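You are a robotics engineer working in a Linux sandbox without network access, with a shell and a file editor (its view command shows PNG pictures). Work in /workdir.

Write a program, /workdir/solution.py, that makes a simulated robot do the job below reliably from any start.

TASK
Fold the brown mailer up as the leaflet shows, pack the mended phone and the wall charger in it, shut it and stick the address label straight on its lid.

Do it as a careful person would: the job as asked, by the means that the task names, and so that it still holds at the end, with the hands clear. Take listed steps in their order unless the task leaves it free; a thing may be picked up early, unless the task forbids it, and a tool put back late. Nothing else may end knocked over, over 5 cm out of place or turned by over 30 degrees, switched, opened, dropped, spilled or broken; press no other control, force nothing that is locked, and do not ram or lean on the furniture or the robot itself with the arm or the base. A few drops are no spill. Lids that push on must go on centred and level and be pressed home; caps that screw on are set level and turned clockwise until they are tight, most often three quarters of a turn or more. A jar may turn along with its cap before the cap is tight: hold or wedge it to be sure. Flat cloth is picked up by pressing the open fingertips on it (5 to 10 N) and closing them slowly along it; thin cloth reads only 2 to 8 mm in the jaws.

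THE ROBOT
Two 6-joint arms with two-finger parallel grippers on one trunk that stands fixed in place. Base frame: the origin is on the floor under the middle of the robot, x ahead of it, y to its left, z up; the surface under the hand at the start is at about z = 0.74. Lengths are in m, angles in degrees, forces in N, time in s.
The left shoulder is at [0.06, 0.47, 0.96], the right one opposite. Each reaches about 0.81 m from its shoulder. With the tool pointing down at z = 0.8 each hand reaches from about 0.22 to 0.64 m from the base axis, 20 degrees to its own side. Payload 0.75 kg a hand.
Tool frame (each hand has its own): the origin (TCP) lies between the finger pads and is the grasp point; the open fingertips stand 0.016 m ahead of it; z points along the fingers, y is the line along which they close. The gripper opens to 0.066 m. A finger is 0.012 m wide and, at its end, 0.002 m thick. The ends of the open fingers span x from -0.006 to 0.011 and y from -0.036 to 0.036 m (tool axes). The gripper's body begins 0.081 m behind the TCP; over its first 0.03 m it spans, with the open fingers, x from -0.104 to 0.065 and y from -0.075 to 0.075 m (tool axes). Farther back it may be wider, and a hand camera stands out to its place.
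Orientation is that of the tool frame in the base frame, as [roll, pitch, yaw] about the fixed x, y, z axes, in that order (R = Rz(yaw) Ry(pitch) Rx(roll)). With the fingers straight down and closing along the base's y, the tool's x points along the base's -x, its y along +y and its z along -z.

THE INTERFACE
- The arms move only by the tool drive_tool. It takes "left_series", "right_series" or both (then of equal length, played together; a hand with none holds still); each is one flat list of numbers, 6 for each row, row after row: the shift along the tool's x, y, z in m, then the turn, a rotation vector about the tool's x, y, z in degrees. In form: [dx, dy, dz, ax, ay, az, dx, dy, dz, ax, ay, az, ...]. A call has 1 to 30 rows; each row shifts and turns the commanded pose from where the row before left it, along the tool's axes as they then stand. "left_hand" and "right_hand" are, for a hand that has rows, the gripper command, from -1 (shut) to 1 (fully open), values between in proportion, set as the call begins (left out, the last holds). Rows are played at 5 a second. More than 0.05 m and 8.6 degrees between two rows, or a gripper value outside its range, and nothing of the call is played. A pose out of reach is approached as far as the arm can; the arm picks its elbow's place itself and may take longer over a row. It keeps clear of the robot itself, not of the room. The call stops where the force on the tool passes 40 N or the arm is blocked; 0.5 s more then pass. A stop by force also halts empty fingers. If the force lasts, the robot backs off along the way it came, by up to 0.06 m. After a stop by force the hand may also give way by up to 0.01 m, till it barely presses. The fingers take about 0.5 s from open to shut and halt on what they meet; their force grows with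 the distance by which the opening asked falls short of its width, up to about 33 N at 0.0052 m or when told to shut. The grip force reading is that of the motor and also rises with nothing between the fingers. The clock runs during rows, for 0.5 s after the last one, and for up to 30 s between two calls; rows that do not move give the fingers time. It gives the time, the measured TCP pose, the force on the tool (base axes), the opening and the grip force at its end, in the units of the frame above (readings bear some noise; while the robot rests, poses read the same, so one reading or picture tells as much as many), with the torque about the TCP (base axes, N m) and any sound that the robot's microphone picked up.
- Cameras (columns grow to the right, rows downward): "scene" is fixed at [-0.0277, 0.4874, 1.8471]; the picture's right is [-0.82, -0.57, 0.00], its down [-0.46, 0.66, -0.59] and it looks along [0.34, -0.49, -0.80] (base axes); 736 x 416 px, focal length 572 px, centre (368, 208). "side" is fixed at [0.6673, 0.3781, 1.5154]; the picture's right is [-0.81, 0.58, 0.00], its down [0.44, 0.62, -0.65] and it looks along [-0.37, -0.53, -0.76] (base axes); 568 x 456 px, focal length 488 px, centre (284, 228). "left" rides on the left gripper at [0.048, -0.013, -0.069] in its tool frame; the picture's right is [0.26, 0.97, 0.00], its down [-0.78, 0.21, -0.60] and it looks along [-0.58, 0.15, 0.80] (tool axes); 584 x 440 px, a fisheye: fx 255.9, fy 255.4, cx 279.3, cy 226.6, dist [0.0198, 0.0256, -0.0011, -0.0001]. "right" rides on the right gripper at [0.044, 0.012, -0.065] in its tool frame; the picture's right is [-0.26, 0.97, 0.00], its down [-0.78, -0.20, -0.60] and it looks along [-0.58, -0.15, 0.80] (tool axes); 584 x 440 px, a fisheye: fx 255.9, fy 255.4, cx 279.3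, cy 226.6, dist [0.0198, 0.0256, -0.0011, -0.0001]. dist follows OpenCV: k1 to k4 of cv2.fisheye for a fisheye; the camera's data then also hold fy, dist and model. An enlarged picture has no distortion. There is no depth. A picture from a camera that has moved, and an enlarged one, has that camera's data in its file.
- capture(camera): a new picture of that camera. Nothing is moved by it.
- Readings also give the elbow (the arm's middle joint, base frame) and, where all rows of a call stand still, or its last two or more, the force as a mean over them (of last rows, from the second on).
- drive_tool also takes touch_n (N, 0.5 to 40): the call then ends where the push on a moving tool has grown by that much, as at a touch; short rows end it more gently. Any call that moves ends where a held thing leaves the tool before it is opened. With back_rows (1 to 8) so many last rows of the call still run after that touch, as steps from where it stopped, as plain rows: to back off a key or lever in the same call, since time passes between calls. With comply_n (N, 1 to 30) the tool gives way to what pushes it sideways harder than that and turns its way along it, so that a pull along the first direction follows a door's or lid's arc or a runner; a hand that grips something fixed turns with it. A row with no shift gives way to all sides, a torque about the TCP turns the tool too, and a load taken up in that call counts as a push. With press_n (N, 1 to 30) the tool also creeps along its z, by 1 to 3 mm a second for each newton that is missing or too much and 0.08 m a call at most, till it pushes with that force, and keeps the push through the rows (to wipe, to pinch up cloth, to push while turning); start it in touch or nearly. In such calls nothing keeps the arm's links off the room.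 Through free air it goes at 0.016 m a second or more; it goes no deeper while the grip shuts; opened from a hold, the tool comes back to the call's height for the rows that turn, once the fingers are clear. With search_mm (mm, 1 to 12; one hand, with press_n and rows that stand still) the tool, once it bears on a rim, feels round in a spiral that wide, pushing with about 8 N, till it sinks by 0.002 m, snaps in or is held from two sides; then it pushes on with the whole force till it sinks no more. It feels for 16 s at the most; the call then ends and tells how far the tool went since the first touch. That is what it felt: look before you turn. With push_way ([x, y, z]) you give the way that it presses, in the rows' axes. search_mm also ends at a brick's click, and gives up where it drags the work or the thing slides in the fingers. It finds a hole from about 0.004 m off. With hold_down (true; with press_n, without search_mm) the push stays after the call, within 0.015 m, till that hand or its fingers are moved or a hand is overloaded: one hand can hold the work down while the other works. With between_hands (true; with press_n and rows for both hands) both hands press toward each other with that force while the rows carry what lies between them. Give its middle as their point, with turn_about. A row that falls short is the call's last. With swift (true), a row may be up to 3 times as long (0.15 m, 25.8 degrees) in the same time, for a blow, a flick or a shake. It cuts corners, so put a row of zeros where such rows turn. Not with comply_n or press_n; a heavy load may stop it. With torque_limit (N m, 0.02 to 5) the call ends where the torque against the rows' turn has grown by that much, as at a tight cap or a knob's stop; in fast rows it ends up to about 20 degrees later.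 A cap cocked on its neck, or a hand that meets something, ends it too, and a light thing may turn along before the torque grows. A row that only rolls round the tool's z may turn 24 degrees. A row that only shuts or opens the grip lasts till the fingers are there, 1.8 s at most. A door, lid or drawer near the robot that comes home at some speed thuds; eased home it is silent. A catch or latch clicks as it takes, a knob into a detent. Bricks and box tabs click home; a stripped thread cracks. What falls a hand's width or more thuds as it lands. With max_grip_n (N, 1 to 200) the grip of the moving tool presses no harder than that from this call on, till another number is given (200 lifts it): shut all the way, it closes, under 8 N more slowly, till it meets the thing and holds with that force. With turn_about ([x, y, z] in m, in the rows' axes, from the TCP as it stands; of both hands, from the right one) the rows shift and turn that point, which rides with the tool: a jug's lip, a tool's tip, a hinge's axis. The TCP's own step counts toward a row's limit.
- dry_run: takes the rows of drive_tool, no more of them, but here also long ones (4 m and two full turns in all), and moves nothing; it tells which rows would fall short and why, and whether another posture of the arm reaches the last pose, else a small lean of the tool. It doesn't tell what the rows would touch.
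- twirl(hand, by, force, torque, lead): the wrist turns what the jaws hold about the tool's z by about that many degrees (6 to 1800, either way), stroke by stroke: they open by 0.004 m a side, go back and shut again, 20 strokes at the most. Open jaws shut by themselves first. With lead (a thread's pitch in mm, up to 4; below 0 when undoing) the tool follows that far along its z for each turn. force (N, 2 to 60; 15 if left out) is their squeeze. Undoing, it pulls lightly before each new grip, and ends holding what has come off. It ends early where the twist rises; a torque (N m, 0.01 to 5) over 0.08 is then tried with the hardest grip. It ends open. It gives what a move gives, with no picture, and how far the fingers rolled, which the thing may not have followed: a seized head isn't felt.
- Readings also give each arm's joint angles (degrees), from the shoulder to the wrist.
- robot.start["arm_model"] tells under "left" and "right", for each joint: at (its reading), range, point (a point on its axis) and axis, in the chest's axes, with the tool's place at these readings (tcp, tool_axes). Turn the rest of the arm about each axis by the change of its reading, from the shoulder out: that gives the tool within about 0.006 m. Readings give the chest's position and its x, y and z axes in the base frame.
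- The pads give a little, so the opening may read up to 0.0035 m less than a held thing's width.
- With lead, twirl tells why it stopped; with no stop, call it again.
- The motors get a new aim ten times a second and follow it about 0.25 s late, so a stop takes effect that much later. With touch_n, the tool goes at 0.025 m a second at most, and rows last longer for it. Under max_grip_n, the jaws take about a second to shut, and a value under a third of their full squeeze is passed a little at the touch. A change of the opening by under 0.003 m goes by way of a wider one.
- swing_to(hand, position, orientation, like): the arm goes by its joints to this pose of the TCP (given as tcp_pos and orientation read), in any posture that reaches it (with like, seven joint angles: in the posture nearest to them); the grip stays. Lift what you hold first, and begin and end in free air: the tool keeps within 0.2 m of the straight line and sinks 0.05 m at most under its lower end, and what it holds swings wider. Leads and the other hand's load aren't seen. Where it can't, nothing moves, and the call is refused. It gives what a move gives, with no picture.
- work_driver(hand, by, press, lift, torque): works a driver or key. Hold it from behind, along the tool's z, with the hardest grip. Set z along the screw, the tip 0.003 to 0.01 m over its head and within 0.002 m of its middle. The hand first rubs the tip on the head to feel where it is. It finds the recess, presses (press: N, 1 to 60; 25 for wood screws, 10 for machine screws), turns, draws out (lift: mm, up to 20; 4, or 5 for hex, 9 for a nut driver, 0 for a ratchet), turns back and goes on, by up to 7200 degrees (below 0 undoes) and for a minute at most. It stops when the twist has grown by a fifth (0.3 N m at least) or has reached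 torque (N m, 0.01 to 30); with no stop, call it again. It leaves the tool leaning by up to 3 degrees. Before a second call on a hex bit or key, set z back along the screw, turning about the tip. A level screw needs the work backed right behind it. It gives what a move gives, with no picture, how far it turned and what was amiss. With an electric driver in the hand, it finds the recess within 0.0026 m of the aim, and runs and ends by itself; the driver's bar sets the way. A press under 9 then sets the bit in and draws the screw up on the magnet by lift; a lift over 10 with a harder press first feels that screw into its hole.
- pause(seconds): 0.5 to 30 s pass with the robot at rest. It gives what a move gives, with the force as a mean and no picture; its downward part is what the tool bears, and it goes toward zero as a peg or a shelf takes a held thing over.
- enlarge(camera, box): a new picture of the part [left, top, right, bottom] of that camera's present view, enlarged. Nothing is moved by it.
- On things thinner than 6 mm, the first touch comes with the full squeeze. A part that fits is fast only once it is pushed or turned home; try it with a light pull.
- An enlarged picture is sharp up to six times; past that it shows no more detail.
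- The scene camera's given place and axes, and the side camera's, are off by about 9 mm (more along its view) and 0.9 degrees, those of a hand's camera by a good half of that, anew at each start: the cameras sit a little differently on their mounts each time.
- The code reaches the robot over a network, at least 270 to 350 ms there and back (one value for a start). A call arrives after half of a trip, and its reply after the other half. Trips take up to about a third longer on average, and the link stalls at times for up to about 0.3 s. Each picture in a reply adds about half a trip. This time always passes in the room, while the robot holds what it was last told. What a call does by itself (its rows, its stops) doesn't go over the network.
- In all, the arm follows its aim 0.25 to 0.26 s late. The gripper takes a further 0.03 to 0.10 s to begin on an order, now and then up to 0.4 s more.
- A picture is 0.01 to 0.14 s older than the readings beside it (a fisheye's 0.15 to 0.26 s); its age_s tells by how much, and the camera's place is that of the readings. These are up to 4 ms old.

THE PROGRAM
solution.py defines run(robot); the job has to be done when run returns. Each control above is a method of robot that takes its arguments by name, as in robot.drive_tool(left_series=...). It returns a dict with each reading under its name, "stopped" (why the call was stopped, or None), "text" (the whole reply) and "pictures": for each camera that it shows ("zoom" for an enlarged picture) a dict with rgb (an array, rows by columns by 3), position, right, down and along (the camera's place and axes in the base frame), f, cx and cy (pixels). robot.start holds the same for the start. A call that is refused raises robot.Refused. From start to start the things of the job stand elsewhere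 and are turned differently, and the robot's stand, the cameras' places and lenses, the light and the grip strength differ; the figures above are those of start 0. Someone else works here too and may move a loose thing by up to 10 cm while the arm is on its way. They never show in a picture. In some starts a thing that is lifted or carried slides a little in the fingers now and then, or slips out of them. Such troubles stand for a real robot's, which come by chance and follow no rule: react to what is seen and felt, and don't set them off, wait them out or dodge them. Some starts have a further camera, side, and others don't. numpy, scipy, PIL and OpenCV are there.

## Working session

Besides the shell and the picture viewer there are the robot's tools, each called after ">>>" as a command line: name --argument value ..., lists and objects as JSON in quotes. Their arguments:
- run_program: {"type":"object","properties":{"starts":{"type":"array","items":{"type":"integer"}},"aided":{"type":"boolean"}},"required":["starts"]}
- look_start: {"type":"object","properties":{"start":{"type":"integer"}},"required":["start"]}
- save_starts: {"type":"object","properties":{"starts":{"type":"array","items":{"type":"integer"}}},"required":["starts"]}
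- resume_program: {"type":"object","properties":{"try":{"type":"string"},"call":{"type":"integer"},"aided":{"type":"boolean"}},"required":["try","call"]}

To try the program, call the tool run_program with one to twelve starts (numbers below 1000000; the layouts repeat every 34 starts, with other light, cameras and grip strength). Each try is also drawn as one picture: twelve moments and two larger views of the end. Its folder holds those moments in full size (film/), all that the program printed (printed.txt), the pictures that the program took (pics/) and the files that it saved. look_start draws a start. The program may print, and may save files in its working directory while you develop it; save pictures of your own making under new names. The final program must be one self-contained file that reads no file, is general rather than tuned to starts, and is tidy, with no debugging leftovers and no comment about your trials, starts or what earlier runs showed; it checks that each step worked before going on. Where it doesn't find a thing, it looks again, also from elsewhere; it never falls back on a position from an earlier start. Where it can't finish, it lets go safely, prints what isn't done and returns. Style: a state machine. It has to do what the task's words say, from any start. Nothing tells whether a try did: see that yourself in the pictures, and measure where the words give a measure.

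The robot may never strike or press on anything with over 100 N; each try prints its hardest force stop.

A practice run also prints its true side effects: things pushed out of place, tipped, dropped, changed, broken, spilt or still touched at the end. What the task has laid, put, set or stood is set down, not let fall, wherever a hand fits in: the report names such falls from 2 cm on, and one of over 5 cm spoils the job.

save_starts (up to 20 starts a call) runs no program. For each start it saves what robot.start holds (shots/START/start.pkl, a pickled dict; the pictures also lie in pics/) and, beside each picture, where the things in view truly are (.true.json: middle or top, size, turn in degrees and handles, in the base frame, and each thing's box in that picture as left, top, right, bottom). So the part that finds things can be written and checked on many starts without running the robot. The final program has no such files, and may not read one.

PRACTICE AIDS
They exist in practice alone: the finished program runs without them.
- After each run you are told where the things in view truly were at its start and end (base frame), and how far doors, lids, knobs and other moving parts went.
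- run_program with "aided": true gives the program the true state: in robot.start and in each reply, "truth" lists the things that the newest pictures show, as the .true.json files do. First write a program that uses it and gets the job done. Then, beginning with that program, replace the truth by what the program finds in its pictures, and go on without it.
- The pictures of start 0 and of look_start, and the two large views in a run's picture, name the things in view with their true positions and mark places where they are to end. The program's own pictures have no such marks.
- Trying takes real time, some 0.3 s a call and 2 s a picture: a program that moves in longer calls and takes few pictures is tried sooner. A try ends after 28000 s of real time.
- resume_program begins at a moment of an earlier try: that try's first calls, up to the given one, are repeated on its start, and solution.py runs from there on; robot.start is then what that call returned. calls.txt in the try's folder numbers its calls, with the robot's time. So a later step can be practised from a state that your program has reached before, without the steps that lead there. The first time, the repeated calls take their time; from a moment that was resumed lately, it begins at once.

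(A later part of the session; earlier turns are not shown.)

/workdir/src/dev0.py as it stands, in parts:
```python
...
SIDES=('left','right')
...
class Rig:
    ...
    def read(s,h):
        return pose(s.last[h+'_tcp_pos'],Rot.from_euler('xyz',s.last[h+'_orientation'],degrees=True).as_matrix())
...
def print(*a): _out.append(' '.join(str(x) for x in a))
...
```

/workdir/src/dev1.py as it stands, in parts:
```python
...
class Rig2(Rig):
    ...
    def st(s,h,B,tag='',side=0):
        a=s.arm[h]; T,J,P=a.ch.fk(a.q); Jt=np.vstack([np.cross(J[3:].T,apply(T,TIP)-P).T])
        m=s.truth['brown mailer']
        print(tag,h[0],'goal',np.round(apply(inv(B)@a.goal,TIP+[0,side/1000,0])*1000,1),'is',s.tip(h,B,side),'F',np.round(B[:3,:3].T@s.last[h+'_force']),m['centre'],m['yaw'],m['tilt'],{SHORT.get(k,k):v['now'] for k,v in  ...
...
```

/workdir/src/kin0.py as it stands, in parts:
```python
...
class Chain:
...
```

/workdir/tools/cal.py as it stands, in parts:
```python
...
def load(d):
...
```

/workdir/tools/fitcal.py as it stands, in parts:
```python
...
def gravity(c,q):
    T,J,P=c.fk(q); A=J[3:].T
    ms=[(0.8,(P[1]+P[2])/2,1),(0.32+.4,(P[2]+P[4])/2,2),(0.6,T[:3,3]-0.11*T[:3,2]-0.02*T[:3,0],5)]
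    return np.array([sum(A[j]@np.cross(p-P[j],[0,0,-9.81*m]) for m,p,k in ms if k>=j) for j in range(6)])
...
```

>>> run_program --starts '[12,20]' --aided true

```text
start 12: the program ran to its end; ended at 96 s after 50 calls; force stops 0; side effects: none; picture: runs/009_start12/film.png
truly, at the start (base frame, m): brown mailer middle [0.332, -0.066, 0.741], turned -85.0 degrees; mended phone middle [0.288, -0.341, 0.748], turned -37.0 degrees; brown mailer inside top [0.336, -0.066, 0.743], turned -85.0 degrees; wall charger middle [0.555, -0.262, 0.749], turned -54.0 degrees; address label middle [0.515, 0.187, 0.815], turned -56.0 degrees; brown mailer left outer wall middle [0.321, 0.051, 0.741], turned to -0.0 degrees (shut 90.0, open 0.0); brown mailer left wall top middle [0.318, 0.084, 0.741], turned to -0.0 degrees (shut 90.0, open 0.0); brown mailer left back ear middle [0.401, 0.048, 0.741], turned to 0.0 degrees (shut 90.0, open 0.0); brown mailer left inner wall middle [0.315, 0.116, 0.741], turned to -0.0 degrees (shut 90.0, open 0.0); brown mailer left front ear middle [0.243, 0.034, 0.741], turned to -0.0 degrees (shut 90.0, open 0.0); brown mailer left lid wing middle [0.483, 0.046, 0.741], turned to 0.0 degrees (shut 90.0, open 0.0); brown mailer back wall middle [0.412, -0.059, 0.741], turned to -0.0 degrees (shut 90.0, open 0.0); brown mailer front wall middle [0.251, -0.073, 0.741], turned to 0.0 degrees (shut 90.0, open 0.0); brown mailer right inner wall middle [0.348, -0.248, 0.741], turned to -0.0 degrees (shut 90.0, open 0.0); brown mailer right wall top middle [0.345, -0.217, 0.741], turned to -0.0 degrees (shut 90.0, open 0.0); brown mailer right outer wall middle [0.342, -0.184, 0.741], turned to -0.0 degrees (shut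 90.0, open 0.0)
truly, at the end (base frame, m): brown mailer middle [0.332, -0.066, 0.741], turned -85.0 degrees; mended phone middle [0.288, -0.341, 0.748], turned -37.0 degrees; brown mailer inside top [0.336, -0.066, 0.743], turned -85.0 degrees; wall charger middle [0.555, -0.262, 0.749], turned -54.0 degrees; address label middle [0.515, 0.187, 0.815], turned -56.0 degrees; brown mailer right inner wall middle [0.348, -0.248, 0.741], turned to -0.0 degrees (shut 90.0, open 0.0); brown mailer right wall top middle [0.345, -0.217, 0.741], turned to -0.0 degrees (shut 90.0, open 0.0); brown mailer right outer wall middle [0.342, -0.184, 0.741], turned to -0.0 degrees (shut 90.0, open 0.0); brown mailer right back ear middle [0.42, -0.166, 0.741], turned to 0.0 degrees (shut 90.0, open 0.0); brown mailer right front ear middle [0.262, -0.18, 0.741], turned to -0.0 degrees (shut 90.0, open 0.0); brown mailer right lid wing middle [0.5, -0.15, 0.741], turned to 0.0 degrees (shut 90.0, open 0.0); label feeder middle [0.552, 0.213, 0.777], turned -56.0 degrees; brown mailer back wall middle [0.412, -0.059, 0.741], turned to -0.0 degrees (shut 90.0, open 0.0); brown mailer left lid wing middle [0.483, 0.046, 0.741], turned to 0.0 degrees (shut 90.0, open 0.0); brown mailer front wall middle [0.251, -0.073, 0.741], turned to 0.0 degrees (shut 90.0, open 0.0); brown mailer lid middle [0.491, -0.052, 0.741], turned to -0.0 degrees (shut 90.0, open 0.0)
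truly, parts that move: brown mailer left outer wall turns from 90 (shut) to 0 (open) degrees: -0 at the start, -0 to -0 on the way, -0 at the end; brown mailer left wall top turns from 90 (shut) to 0 (open) degrees: -0 at the start, -0 to -0 on the way, -0 at the end; brown mailer left back ear turns from 90 (shut) to 0 (open) degrees: 0 at the start, 0 to 0 on the way, 0 at the end; brown mailer left inner wall turns from 90 (shut) to 0 (open) degrees: -0 at the start, -0 to -0 on the way, -0 at the end; brown mailer left front ear turns from 90 (shut) to 0 (open) degrees: -0 at the start, -0 to -0 on the way, -0 at the end; brown mailer left lid wing turns from 90 (shut) to 0 (open) degrees: 0 at the start, 0 to 0 on the way, 0 at the end; brown mailer back wall turns from 90 (shut) to 0 (open) degrees: -0 at the start, -0 to -0 on the way, -0 at the end; brown mailer front wall turns from 90 (shut) to 0 (open) degrees: 0 at the start, 0 to 0 on the way, 0 at the end

start 20: the program ran to its end; ended at 100 s after 50 calls; force stops 0; side effects: none; picture: runs/009_start20/film.png
truly, at the start (base frame, m): brown mailer middle [0.328, -0.099, 0.741], turned -87.0 degrees; mended phone middle [0.372, -0.411, 0.748], turned -74.0 degrees; brown mailer inside top [0.332, -0.098, 0.743], turned -87.0 degrees; wall charger middle [0.603, -0.334, 0.749], turned -174.0 degrees; address label middle [0.509, 0.166, 0.815], turned -91.0 degrees; brown mailer right inner wall middle [0.337, -0.281, 0.741], turned to -0.0 degrees (shut 90.0, open 0.0); brown mailer right wall top middle [0.335, -0.249, 0.741], turned to -0.0 degrees (shut 90.0, open 0.0); brown mailer right outer wall middle [0.334, -0.216, 0.741], turned to -0.0 degrees (shut 90.0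, open 0.0); brown mailer right back ear middle [0.413, -0.202, 0.741], turned to 0.0 degrees (shut 90.0, open 0.0); brown mailer right front ear middle [0.254, -0.209, 0.741], turned to -0.0 degrees (shut 90.0, open 0.0); brown mailer left outer wall middle [0.323, 0.019, 0.741], turned to -0.0 degrees (shut 90.0, open 0.0); brown mailer right lid wing middle [0.493, -0.19, 0.741], turned to 0.0 degrees (shut 90.0, open 0.0); brown mailer left wall top middle [0.322, 0.052, 0.741], turned to -0.0 degrees (shut 90.0, open 0.0); brown mailer left front ear middle [0.244, 0.005, 0.741], turned to -0.0 degrees (shut 90.0, open 0.0); brown mailer left inner wall middle [0.32, 0.084, 0.741], turned to -0.0 degrees (shut 90.0, open 0.0); brown mailer left back ear middle [0.403, 0.012, 0.741], turned to 0.0 degrees (shut 90.0, open 0.0)
truly, at the end (base frame, m): brown mailer middle [0.328, -0.099, 0.741], turned -87.0 degrees; mended phone middle [0.372, -0.411, 0.748], turned -74.0 degrees; brown mailer inside top [0.332, -0.098, 0.743], turned -87.0 degrees; wall charger middle [0.603, -0.334, 0.749], turned -174.0 degrees; address label middle [0.509, 0.166, 0.815], turned -91.0 degrees; brown mailer right inner wall middle [0.337, -0.281, 0.741], turned to -0.0 degrees (shut 90.0, open 0.0); brown mailer right wall top middle [0.335, -0.249, 0.741], turned to -0.0 degrees (shut 90.0, open 0.0); brown mailer right outer wall middle [0.334, -0.216, 0.741], turned to -0.0 degrees (shut 90.0, open 0.0); brown mailer right back ear middle [0.413, -0.202, 0.741], turned to 0.0 degrees (shut 90.0, open 0.0); brown mailer right lid wing middle [0.493, -0.19, 0.741], turned to 0.0 degrees (shut 90.0, open 0.0); brown mailer right front ear middle [0.254, -0.209, 0.741], turned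 to -0.0 degrees (shut 90.0, open 0.0); label feeder middle [0.555, 0.165, 0.777], turned -91.0 degrees; brown mailer back wall middle [0.409, -0.095, 0.741], turned to -0.0 degrees (shut 90.0, open 0.0); brown mailer left lid wing middle [0.484, 0.007, 0.741], turned to 0.0 degrees (shut 90.0, open 0.0); brown mailer lid middle [0.489, -0.091, 0.741], turned to -0.0 degrees (shut 90.0, open 0.0); brown mailer front wall middle [0.248, -0.102, 0.741], turned to -0.0 degrees (shut 90.0, open 0.0)
truly, parts that move: brown mailer right inner wall turns from 90 (shut) to 0 (open) degrees: -0 at the start, -0 to -0 on the way, -0 at the end; brown mailer right wall top turns from 90 (shut) to 0 (open) degrees: -0 at the start, -0 to -0 on the way, -0 at the end; brown mailer right outer wall turns from 90 (shut) to 0 (open) degrees: -0 at the start, -0 to -0 on the way, -0 at the end; brown mailer right back ear turns from 90 (shut) to 0 (open) degrees: 0 at the start, 0 to 0 on the way, 0 at the end; brown mailer right front ear turns from 90 (shut) to 0 (open) degrees: -0 at the start, -0 to -0 on the way, -0 at the end; brown mailer left outer wall turns from 90 (shut) to 0 (open) degrees: -0 at the start, -0 to -0 on the way, -0 at the end; brown mailer right lid wing turns from 90 (shut) to 0 (open) degrees: 0 at the start, 0 to 0 on the way, 0 at the end; brown mailer left wall top turns from 90 (shut) to 0 (open) degrees: -0 at the start, -0 to -0 on the way, -0 at the end
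```

```bash
cd /workdir; cat > tools/sysid.py <<'E'
exec(open('tools/cal.py').read())
exec(open('tools/fitcal.py').read().split("'rb'))\n")[1].split('for h in SIDES')[0])
for d in sorted(glob.glob('runs/009*')):
    rec=pickle.load(open(d+'/rec.pkl','rb')); st=pickle.load(open(d+'/log.pkl','rb'))[0][1]
    for h in SIDES:
        ch=Chain(st['arm_model'][h],np.array(st['chest position']))
        e=np.degrees([r[h][0]-r[h][1] for r in rec]); s=np.array([r[h][2] for r in rec]); G=np.array([gravity(ch,r[h][0]) for r in rec]); k=np.array([r[h][3] for r in rec]); j=np.array([r[h][4] for r in rec])
        print(d,h,'creep',((e[j==3]-e[j==2])*s[j==3]).mean(0).round(2))
        for i in range(6):
            A=np.column_stack([-s[:,i],G[:,i]]); x=np.linalg.lstsq(A,e[:,i],rcond=None)[0]; r=e[:,i]-A@x
            A2=np.column_stack([A,np.ones(len(A)),-s[:,i]*np.abs(G[:,i])]); x2=np.linalg.lstsq(A2,e[:,i],rcond=None)[0]
            print('  ',i,x.round(3),'rms %.2f'%r.std(),'by speed',[round(float((r*-s[:,i])[k%3==m].mean()),2) for m in range(3)],'G',G[:,i].min().round(1),G[:,i].max().round(1),x2.round(2),'%.2f'%(e[:,i]-A2@x2).std())
E
python3 tools/sysid.py
```

```text
runs/009_start12 left creep [0.01 0.05 0.09 0.14 0.04 0.05]
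   0 [0.112 0.   ] rms 0.84 by speed [-0.3, 0.1, 0.2] G 0.0 0.0 [ 0.03  0.   -0.91  0.  ] 0.83
   1 [0.89  0.043] rms 0.70 by speed [0.06, -0.28, 0.22] G 4.3 6.7 [ 0.24  0.18 -0.73  0.12] 0.69
   2 [ 0.482 -1.013] rms 3.05 by speed [0.17, 0.81, -0.99] G 1.9 3.1 [ 0.48 -0.43 -1.55 -0.02] 3.05
   3 [ 0.019 -1.04 ] rms 0.84 by speed [0.06, 0.17, -0.22] G -0.4 0.1 [-0.05 -2.11 -0.43  0.45] 0.82
   4 [0.418 2.304] rms 1.46 by speed [-0.3, 0.69, -0.38] G -0.1 0.3 [ 0.27 -5.91  2.07 -0.39] 1.03
   5 [  0.332 -37.243] rms 0.85 by speed [-0.09, -0.17, 0.26] G -0.0 0.1 [  0.27 -27.97  -0.45   3.26] 0.81
runs/009_start12 right creep [0.02 0.05 0.06 0.08 0.03 0.05]
   0 [0.703 0.   ] rms 1.18 by speed [-0.45, 0.47, -0.02] G 0.0 0.0 [0.46 0.   2.51 0.  ] 1.15
   1 [0.616 0.194] rms 0.77 by speed [-0.3, 0.23, 0.07] G 3.1 6.4 [-0.2   0.1   0.43  0.19] 0.74
   2 [ 0.267 -0.82 ] rms 0.77 by speed [-0.35, 0.11, 0.24] G 1.5 2.8 [-1.7  -1.29  1.11  0.84] 0.66
   3 [0.404 1.856] rms 0.91 by speed [0.27, -0.38, 0.11] G -0.4 -0.1 [ 0.29 -2.65 -1.13  0.79] 0.79
   4 [-0.049  2.036] rms 0.70 by speed [0.17, -0.23, 0.05] G -0.1 0.2 [ 0.36 -0.7   1.35 -2.7 ] 0.61
   5 [  0.56 -12.78] rms 2.37 by speed [0.79, -0.66, -0.13] G -0.0 0.1 [-0.07 91.29 -4.56 14.3 ] 1.32
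runs/009_start20 left creep [0.02 0.07 0.15 0.06 0.11 0.08]
   0 [0.077 0.   ] rms 0.79 by speed [-0.26, 0.08, 0.18] G 0.0 0.0 [-0.01  0.   -0.93  0.  ] 0.79
   1 [0.974 0.091] rms 0.75 by speed [0.0, -0.33, 0.33] G 4.7 7.1 [ 0.13  0.4  -1.79  0.14] 0.71
   2 [ 0.372 -1.059] rms 3.24 by speed [0.13, 0.96, -1.09] G 1.9 3.1 [ 1.53 -1.48  1.17 -0.41] 3.24
   3 [ 0.123 -1.34 ] rms 0.77 by speed [0.03, 0.24, -0.27] G -0.4 0.1 [ 0.05 -2.21 -0.35  0.43] 0.75
   4 [0.349 3.211] rms 1.54 by speed [-0.28, 0.61, -0.33] G -0.0 0.3 [ 0.23 -4.73  1.95 -0.32] 1.19
   5 [  0.263 -40.77 ] rms 0.77 by speed [-0.0, -0.21, 0.22] G -0.0 0.1 [  0.25 -32.27  -0.41   1.31] 0.74
runs/009_start20 right creep [0.03 0.05 0.08 0.07 0.05 0.09]
   0 [0.555 0.   ] rms 0.93 by speed [-0.25, 0.3, -0.05] G 0.0 0.0 [0.39 0.   1.73 0.  ] 0.92
   1 [0.572 0.117] rms 0.85 by speed [-0.22, 0.12, 0.1] G 2.7 6.0 [-0.02  0.16 -0.2   0.15] 0.83
   2 [ 0.322 -1.271] rms 0.79 by speed [-0.4, 0.18, 0.22] G 1.6 2.8 [-1.99 -1.69  0.95  0.98] 0.67
   3 [ 0.522 -2.565] rms 0.85 by speed [0.3, -0.44, 0.14] G -0.4 -0.1 [ 0.51 -3.28 -0.18  0.08] 0.85
   4 [-0.081  1.342] rms 0.75 by speed [0.2, -0.29, 0.1] G -0.2 0.2 [ 0.31 -0.58  2.02 -1.77] 0.69
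   5 [  0.611 -13.179] rms 2.76 by speed [0.99, -0.84, -0.15] G -0.0 0.1 [ -0.13 109.56  -5.39  15.73] 1.56
```

```bash
cd /workdir; cat mk.sh; wc -l src/*.py exp/*.py tools/*; cat src/dev0.py src/kin0.py
```

```text
cd /workdir; cat src/dev0.py src/kin0.py src/vis0.py src/cal12.py src/dev1.py exp/$1.py > solution.py; python3 -m py_compile solution.py
    2 src/cal12.py
   81 src/dev0.py
   81 src/dev1.py
   22 src/kin0.py
  138 src/vis0.py
   20 exp/e1.py
   25 exp/e2.py
   21 exp/e3.py
   21 exp/e4.py
   16 exp/e5.py
   23 tools/cal.py
   28 tools/fitcal.py
   20 tools/mont.py
    1 tools/o.sh
   12 tools/sysid.py
  511 total
import numpy as np, pickle, cv2
from scipy.spatial.transform import Rotation as Rot
np.set_printoptions(precision=4,suppress=True,linewidth=160)
SIDES=('left','right')
def unit(v):
    v=np.asarray(v,float); return v/np.linalg.norm(v)
def pose(p,R):
    T=np.eye(4); T[:3,:3]=R; T[:3,3]=p; return T
def axes(z,y):
    z=unit(z); y=unit(np.asarray(y,float)-z*np.dot(y,z)); return np.column_stack([np.cross(y,z),y,z])
def rotv(R): return Rot.from_matrix(R).as_rotvec()
def rot(v): return Rot.from_rotvec(v).as_matrix()
def proj(c,p):
    d=np.array(p)-c['position']; z=d@c['along']
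    return np.array([c['cx']+c['f']*(d@c['right'])/z, c['cy']+c['f']*(d@c['down'])/z])
class Rig:
    def __init__(s,robot):
        s.robot=robot; s.last=robot.start; s.log=[]; s.truth={}
        s.take(robot.start)
        s.cmd={h:s.read(h) for h in SIDES}
        s.cams={k:v for k,v in robot.start.get('pictures',{}).items()}
    def take(s,r,tag=''):
        if 'left_tcp_pos' in r: s.last=r
        for t in r.get('truth') or []: s.truth[t['name'].replace('brown mailer ','')]=t
        s.log.append((tag,r)); return r
    def read(s,h):
        return pose(s.last[h+'_tcp_pos'],Rot.from_euler('xyz',s.last[h+'_orientation'],degrees=True).as_matrix())
    def rows(s,A,Ts):
        out=[]
        for B in Ts:
            out+=list(A[:3,:3].T@(B[:3,3]-A[:3,3]))+list(np.degrees(rotv(A[:3,:3].T@B[:3,:3]))); A=B
        return [float(x) for x in out]
    def move(s,step=0.03,turn=7,settle=0,**kw):
        way={h:kw.pop(h) for h in SIDES if h in kw}
        way={h:(w if isinstance(w,list) else [w]) for h,w in way.items()}
        n=max(len(w) for w in way.values())
        way={h:w+[w[-1]]*(n-len(w)) for h,w in way.items()}
        seq={h:[] for h in way}; cur={h:s.cmd[h] for h in way}
        for i in range(n):
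            m=max(1,*[int(np.ceil(max(np.linalg.norm(way[h][i][:3,3]-cur[h][:3,3])/step,np.degrees(np.linalg.norm(rotv(cur[h][:3,:3].T@way[h][i][:3,:3])))/turn)-1e-6)) for h in way])
            for h in way:
                A,B=cur[h],way[h][i]; w=rotv(A[:3,:3].T@B[:3,:3])
                seq[h]+=[pose(A[:3,3]+(B[:3,3]-A[:3,3])*k/m,A[:3,:3]@rot(w*k/m)) for k in range(1,m+1)]; cur[h]=B
        for h in way: seq[h]+=[seq[h][-1]]*settle
        N=len(next(iter(seq.values())))
        for i in range(0,N,30):
            a={h+'_series':s.rows(s.cmd[h],seq[h][i:i+30]) for h in way}
            r=s.take(s.robot.drive_tool(**a,**kw),'move')
            for h in way: s.cmd[h]=seq[h][i:i+30][-1]
            if r['stopped']: print('STOP',r['stopped']); break
        return r
    def show(s,h,tag=''):
        T=s.read(h); C=s.cmd[h]
        print(tag,h,'t',s.last['t'],'read',T[:3,3],'err mm',np.round((T[:3,3]-C[:3,3])*1000,1),'deg',np.round(np.degrees(rotv(T[:3,:3]@C[:3,:3].T)),1),'F',s.last[h+'_force'],'gap',s.last[h+'_finger_gap'])
    def cap(s,c,tag=''):
        return s.take(s.robot.capture(camera=c),tag)
    def zoom(s,c,p,w,tag=''):
        if c not in s.cams: s.cams[c]=s.cap(c)['pictures'][c]
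        cam=s.cams[c]; q=proj(cam,p); H,W=cam['rgb'].shape[:2]
        w=min(w*cam['f']/((np.array(p)-cam['position'])@cam['along']),W/2-1); h=w*H/W
        x=np.clip(q[0],w,W-w); y=np.clip(q[1],h,H-h)
        return s.take(s.robot.enlarge(camera=c,box=[int(x-w),int(y-h),int(x+w),int(y+h)]),tag)
    def angles(s,tag=''):
        m=s.truth['brown mailer']
        print(tag,'box',m['centre'],m['yaw'],m['tilt'],{k:v['now'] for k,v in s.truth.items() if abs(v.get('now',0))>0.6})
    def box(s):
        m=s.truth['brown mailer']; return pose([m['centre'][0],m['centre'][1],0.74],rot([0,0,np.radians(m['yaw'])]))
    def save(s): pickle.dump(s.log,open('log.pkl','wb'))
import builtins
_out=[]
def print(*a): _out.append(' '.join(str(x) for x in a))
def flush(): open('out.txt','w').write('\n'.join(_out)+'\n')
def tipped(B,tip,z,y):
    """TCP pose for shut fingertips at tip (mm, box frame)."""
    R=B[:3,:3]@axes(z,y); p=B[:3,:3]@(np.array(tip,float)/1000)+B[:3,3]
    return pose(p-R@np.array([0.002,0,0.016]),R)
def tipof(B,T): return np.round((B[:3,:3].T@(T[:3,3]+T[:3,:3]@np.array([0.002,0,0.016])-B[:3,3]))*1000,1)
def run(robot):
    g=Rig(robot)
    try: main(g,robot)
    finally: g.save(); flush()
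JOINTS=[0,1,3,4,5,6]
def skew(a): return np.array([[0,-a[2],a[1]],[a[2],0,-a[0]],[-a[1],a[0],0]])
class Chain:
    def __init__(s,m,chest):
        s.q0=np.radians(m['at'])[JOINTS]; s.lim=np.radians(m['range'])[JOINTS]
        s.pt=np.array(m['point'])[JOINTS]+chest; s.ax=np.array([unit(m['axis'][j]) for j in JOINTS])
        u,_,v=np.linalg.svd(np.array(m['tool_axes']).T); s.T0=pose(np.array(m['tcp'])+chest,u@v)
        s.K=[skew(a) for a in s.ax]; s.K2=[k@k for k in s.K]
    def fk(s,q):
        R=np.eye(3); t=np.zeros(3); A=np.zeros((6,3)); P=np.zeros((6,3))
        for i in range(6):
            A[i]=R@s.ax[i]; P[i]=R@s.pt[i]+t; d=q[i]-s.q0[i]
            R=R@(np.eye(3)+np.sin(d)*s.K[i]+(1-np.cos(d))*s.K2[i]); t=P[i]-R@s.pt[i]
        T=pose(t,R)@s.T0
        return T,np.vstack([np.cross(A,T[:3,3]-P).T,A.T]),P
    def ik(s,T,q,n=40):
        q=q.copy()
        for _ in range(n):
            F,J,_p=s.fk(q); e=np.r_[T[:3,3]-F[:3,3],rotv(T[:3,:3]@F[:3,:3].T)]
            if np.abs(e).max()<1e-5: break
            d=np.linalg.solve(J.T@J+1e-5*np.eye(6),J.T@e); q=np.clip(q+d/max(1,np.abs(d).max()/0.3),s.lim[:,0],s.lim[:,1])
        return q,np.linalg.norm(e[:3])+0.1*np.linalg.norm(e[3:])
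```

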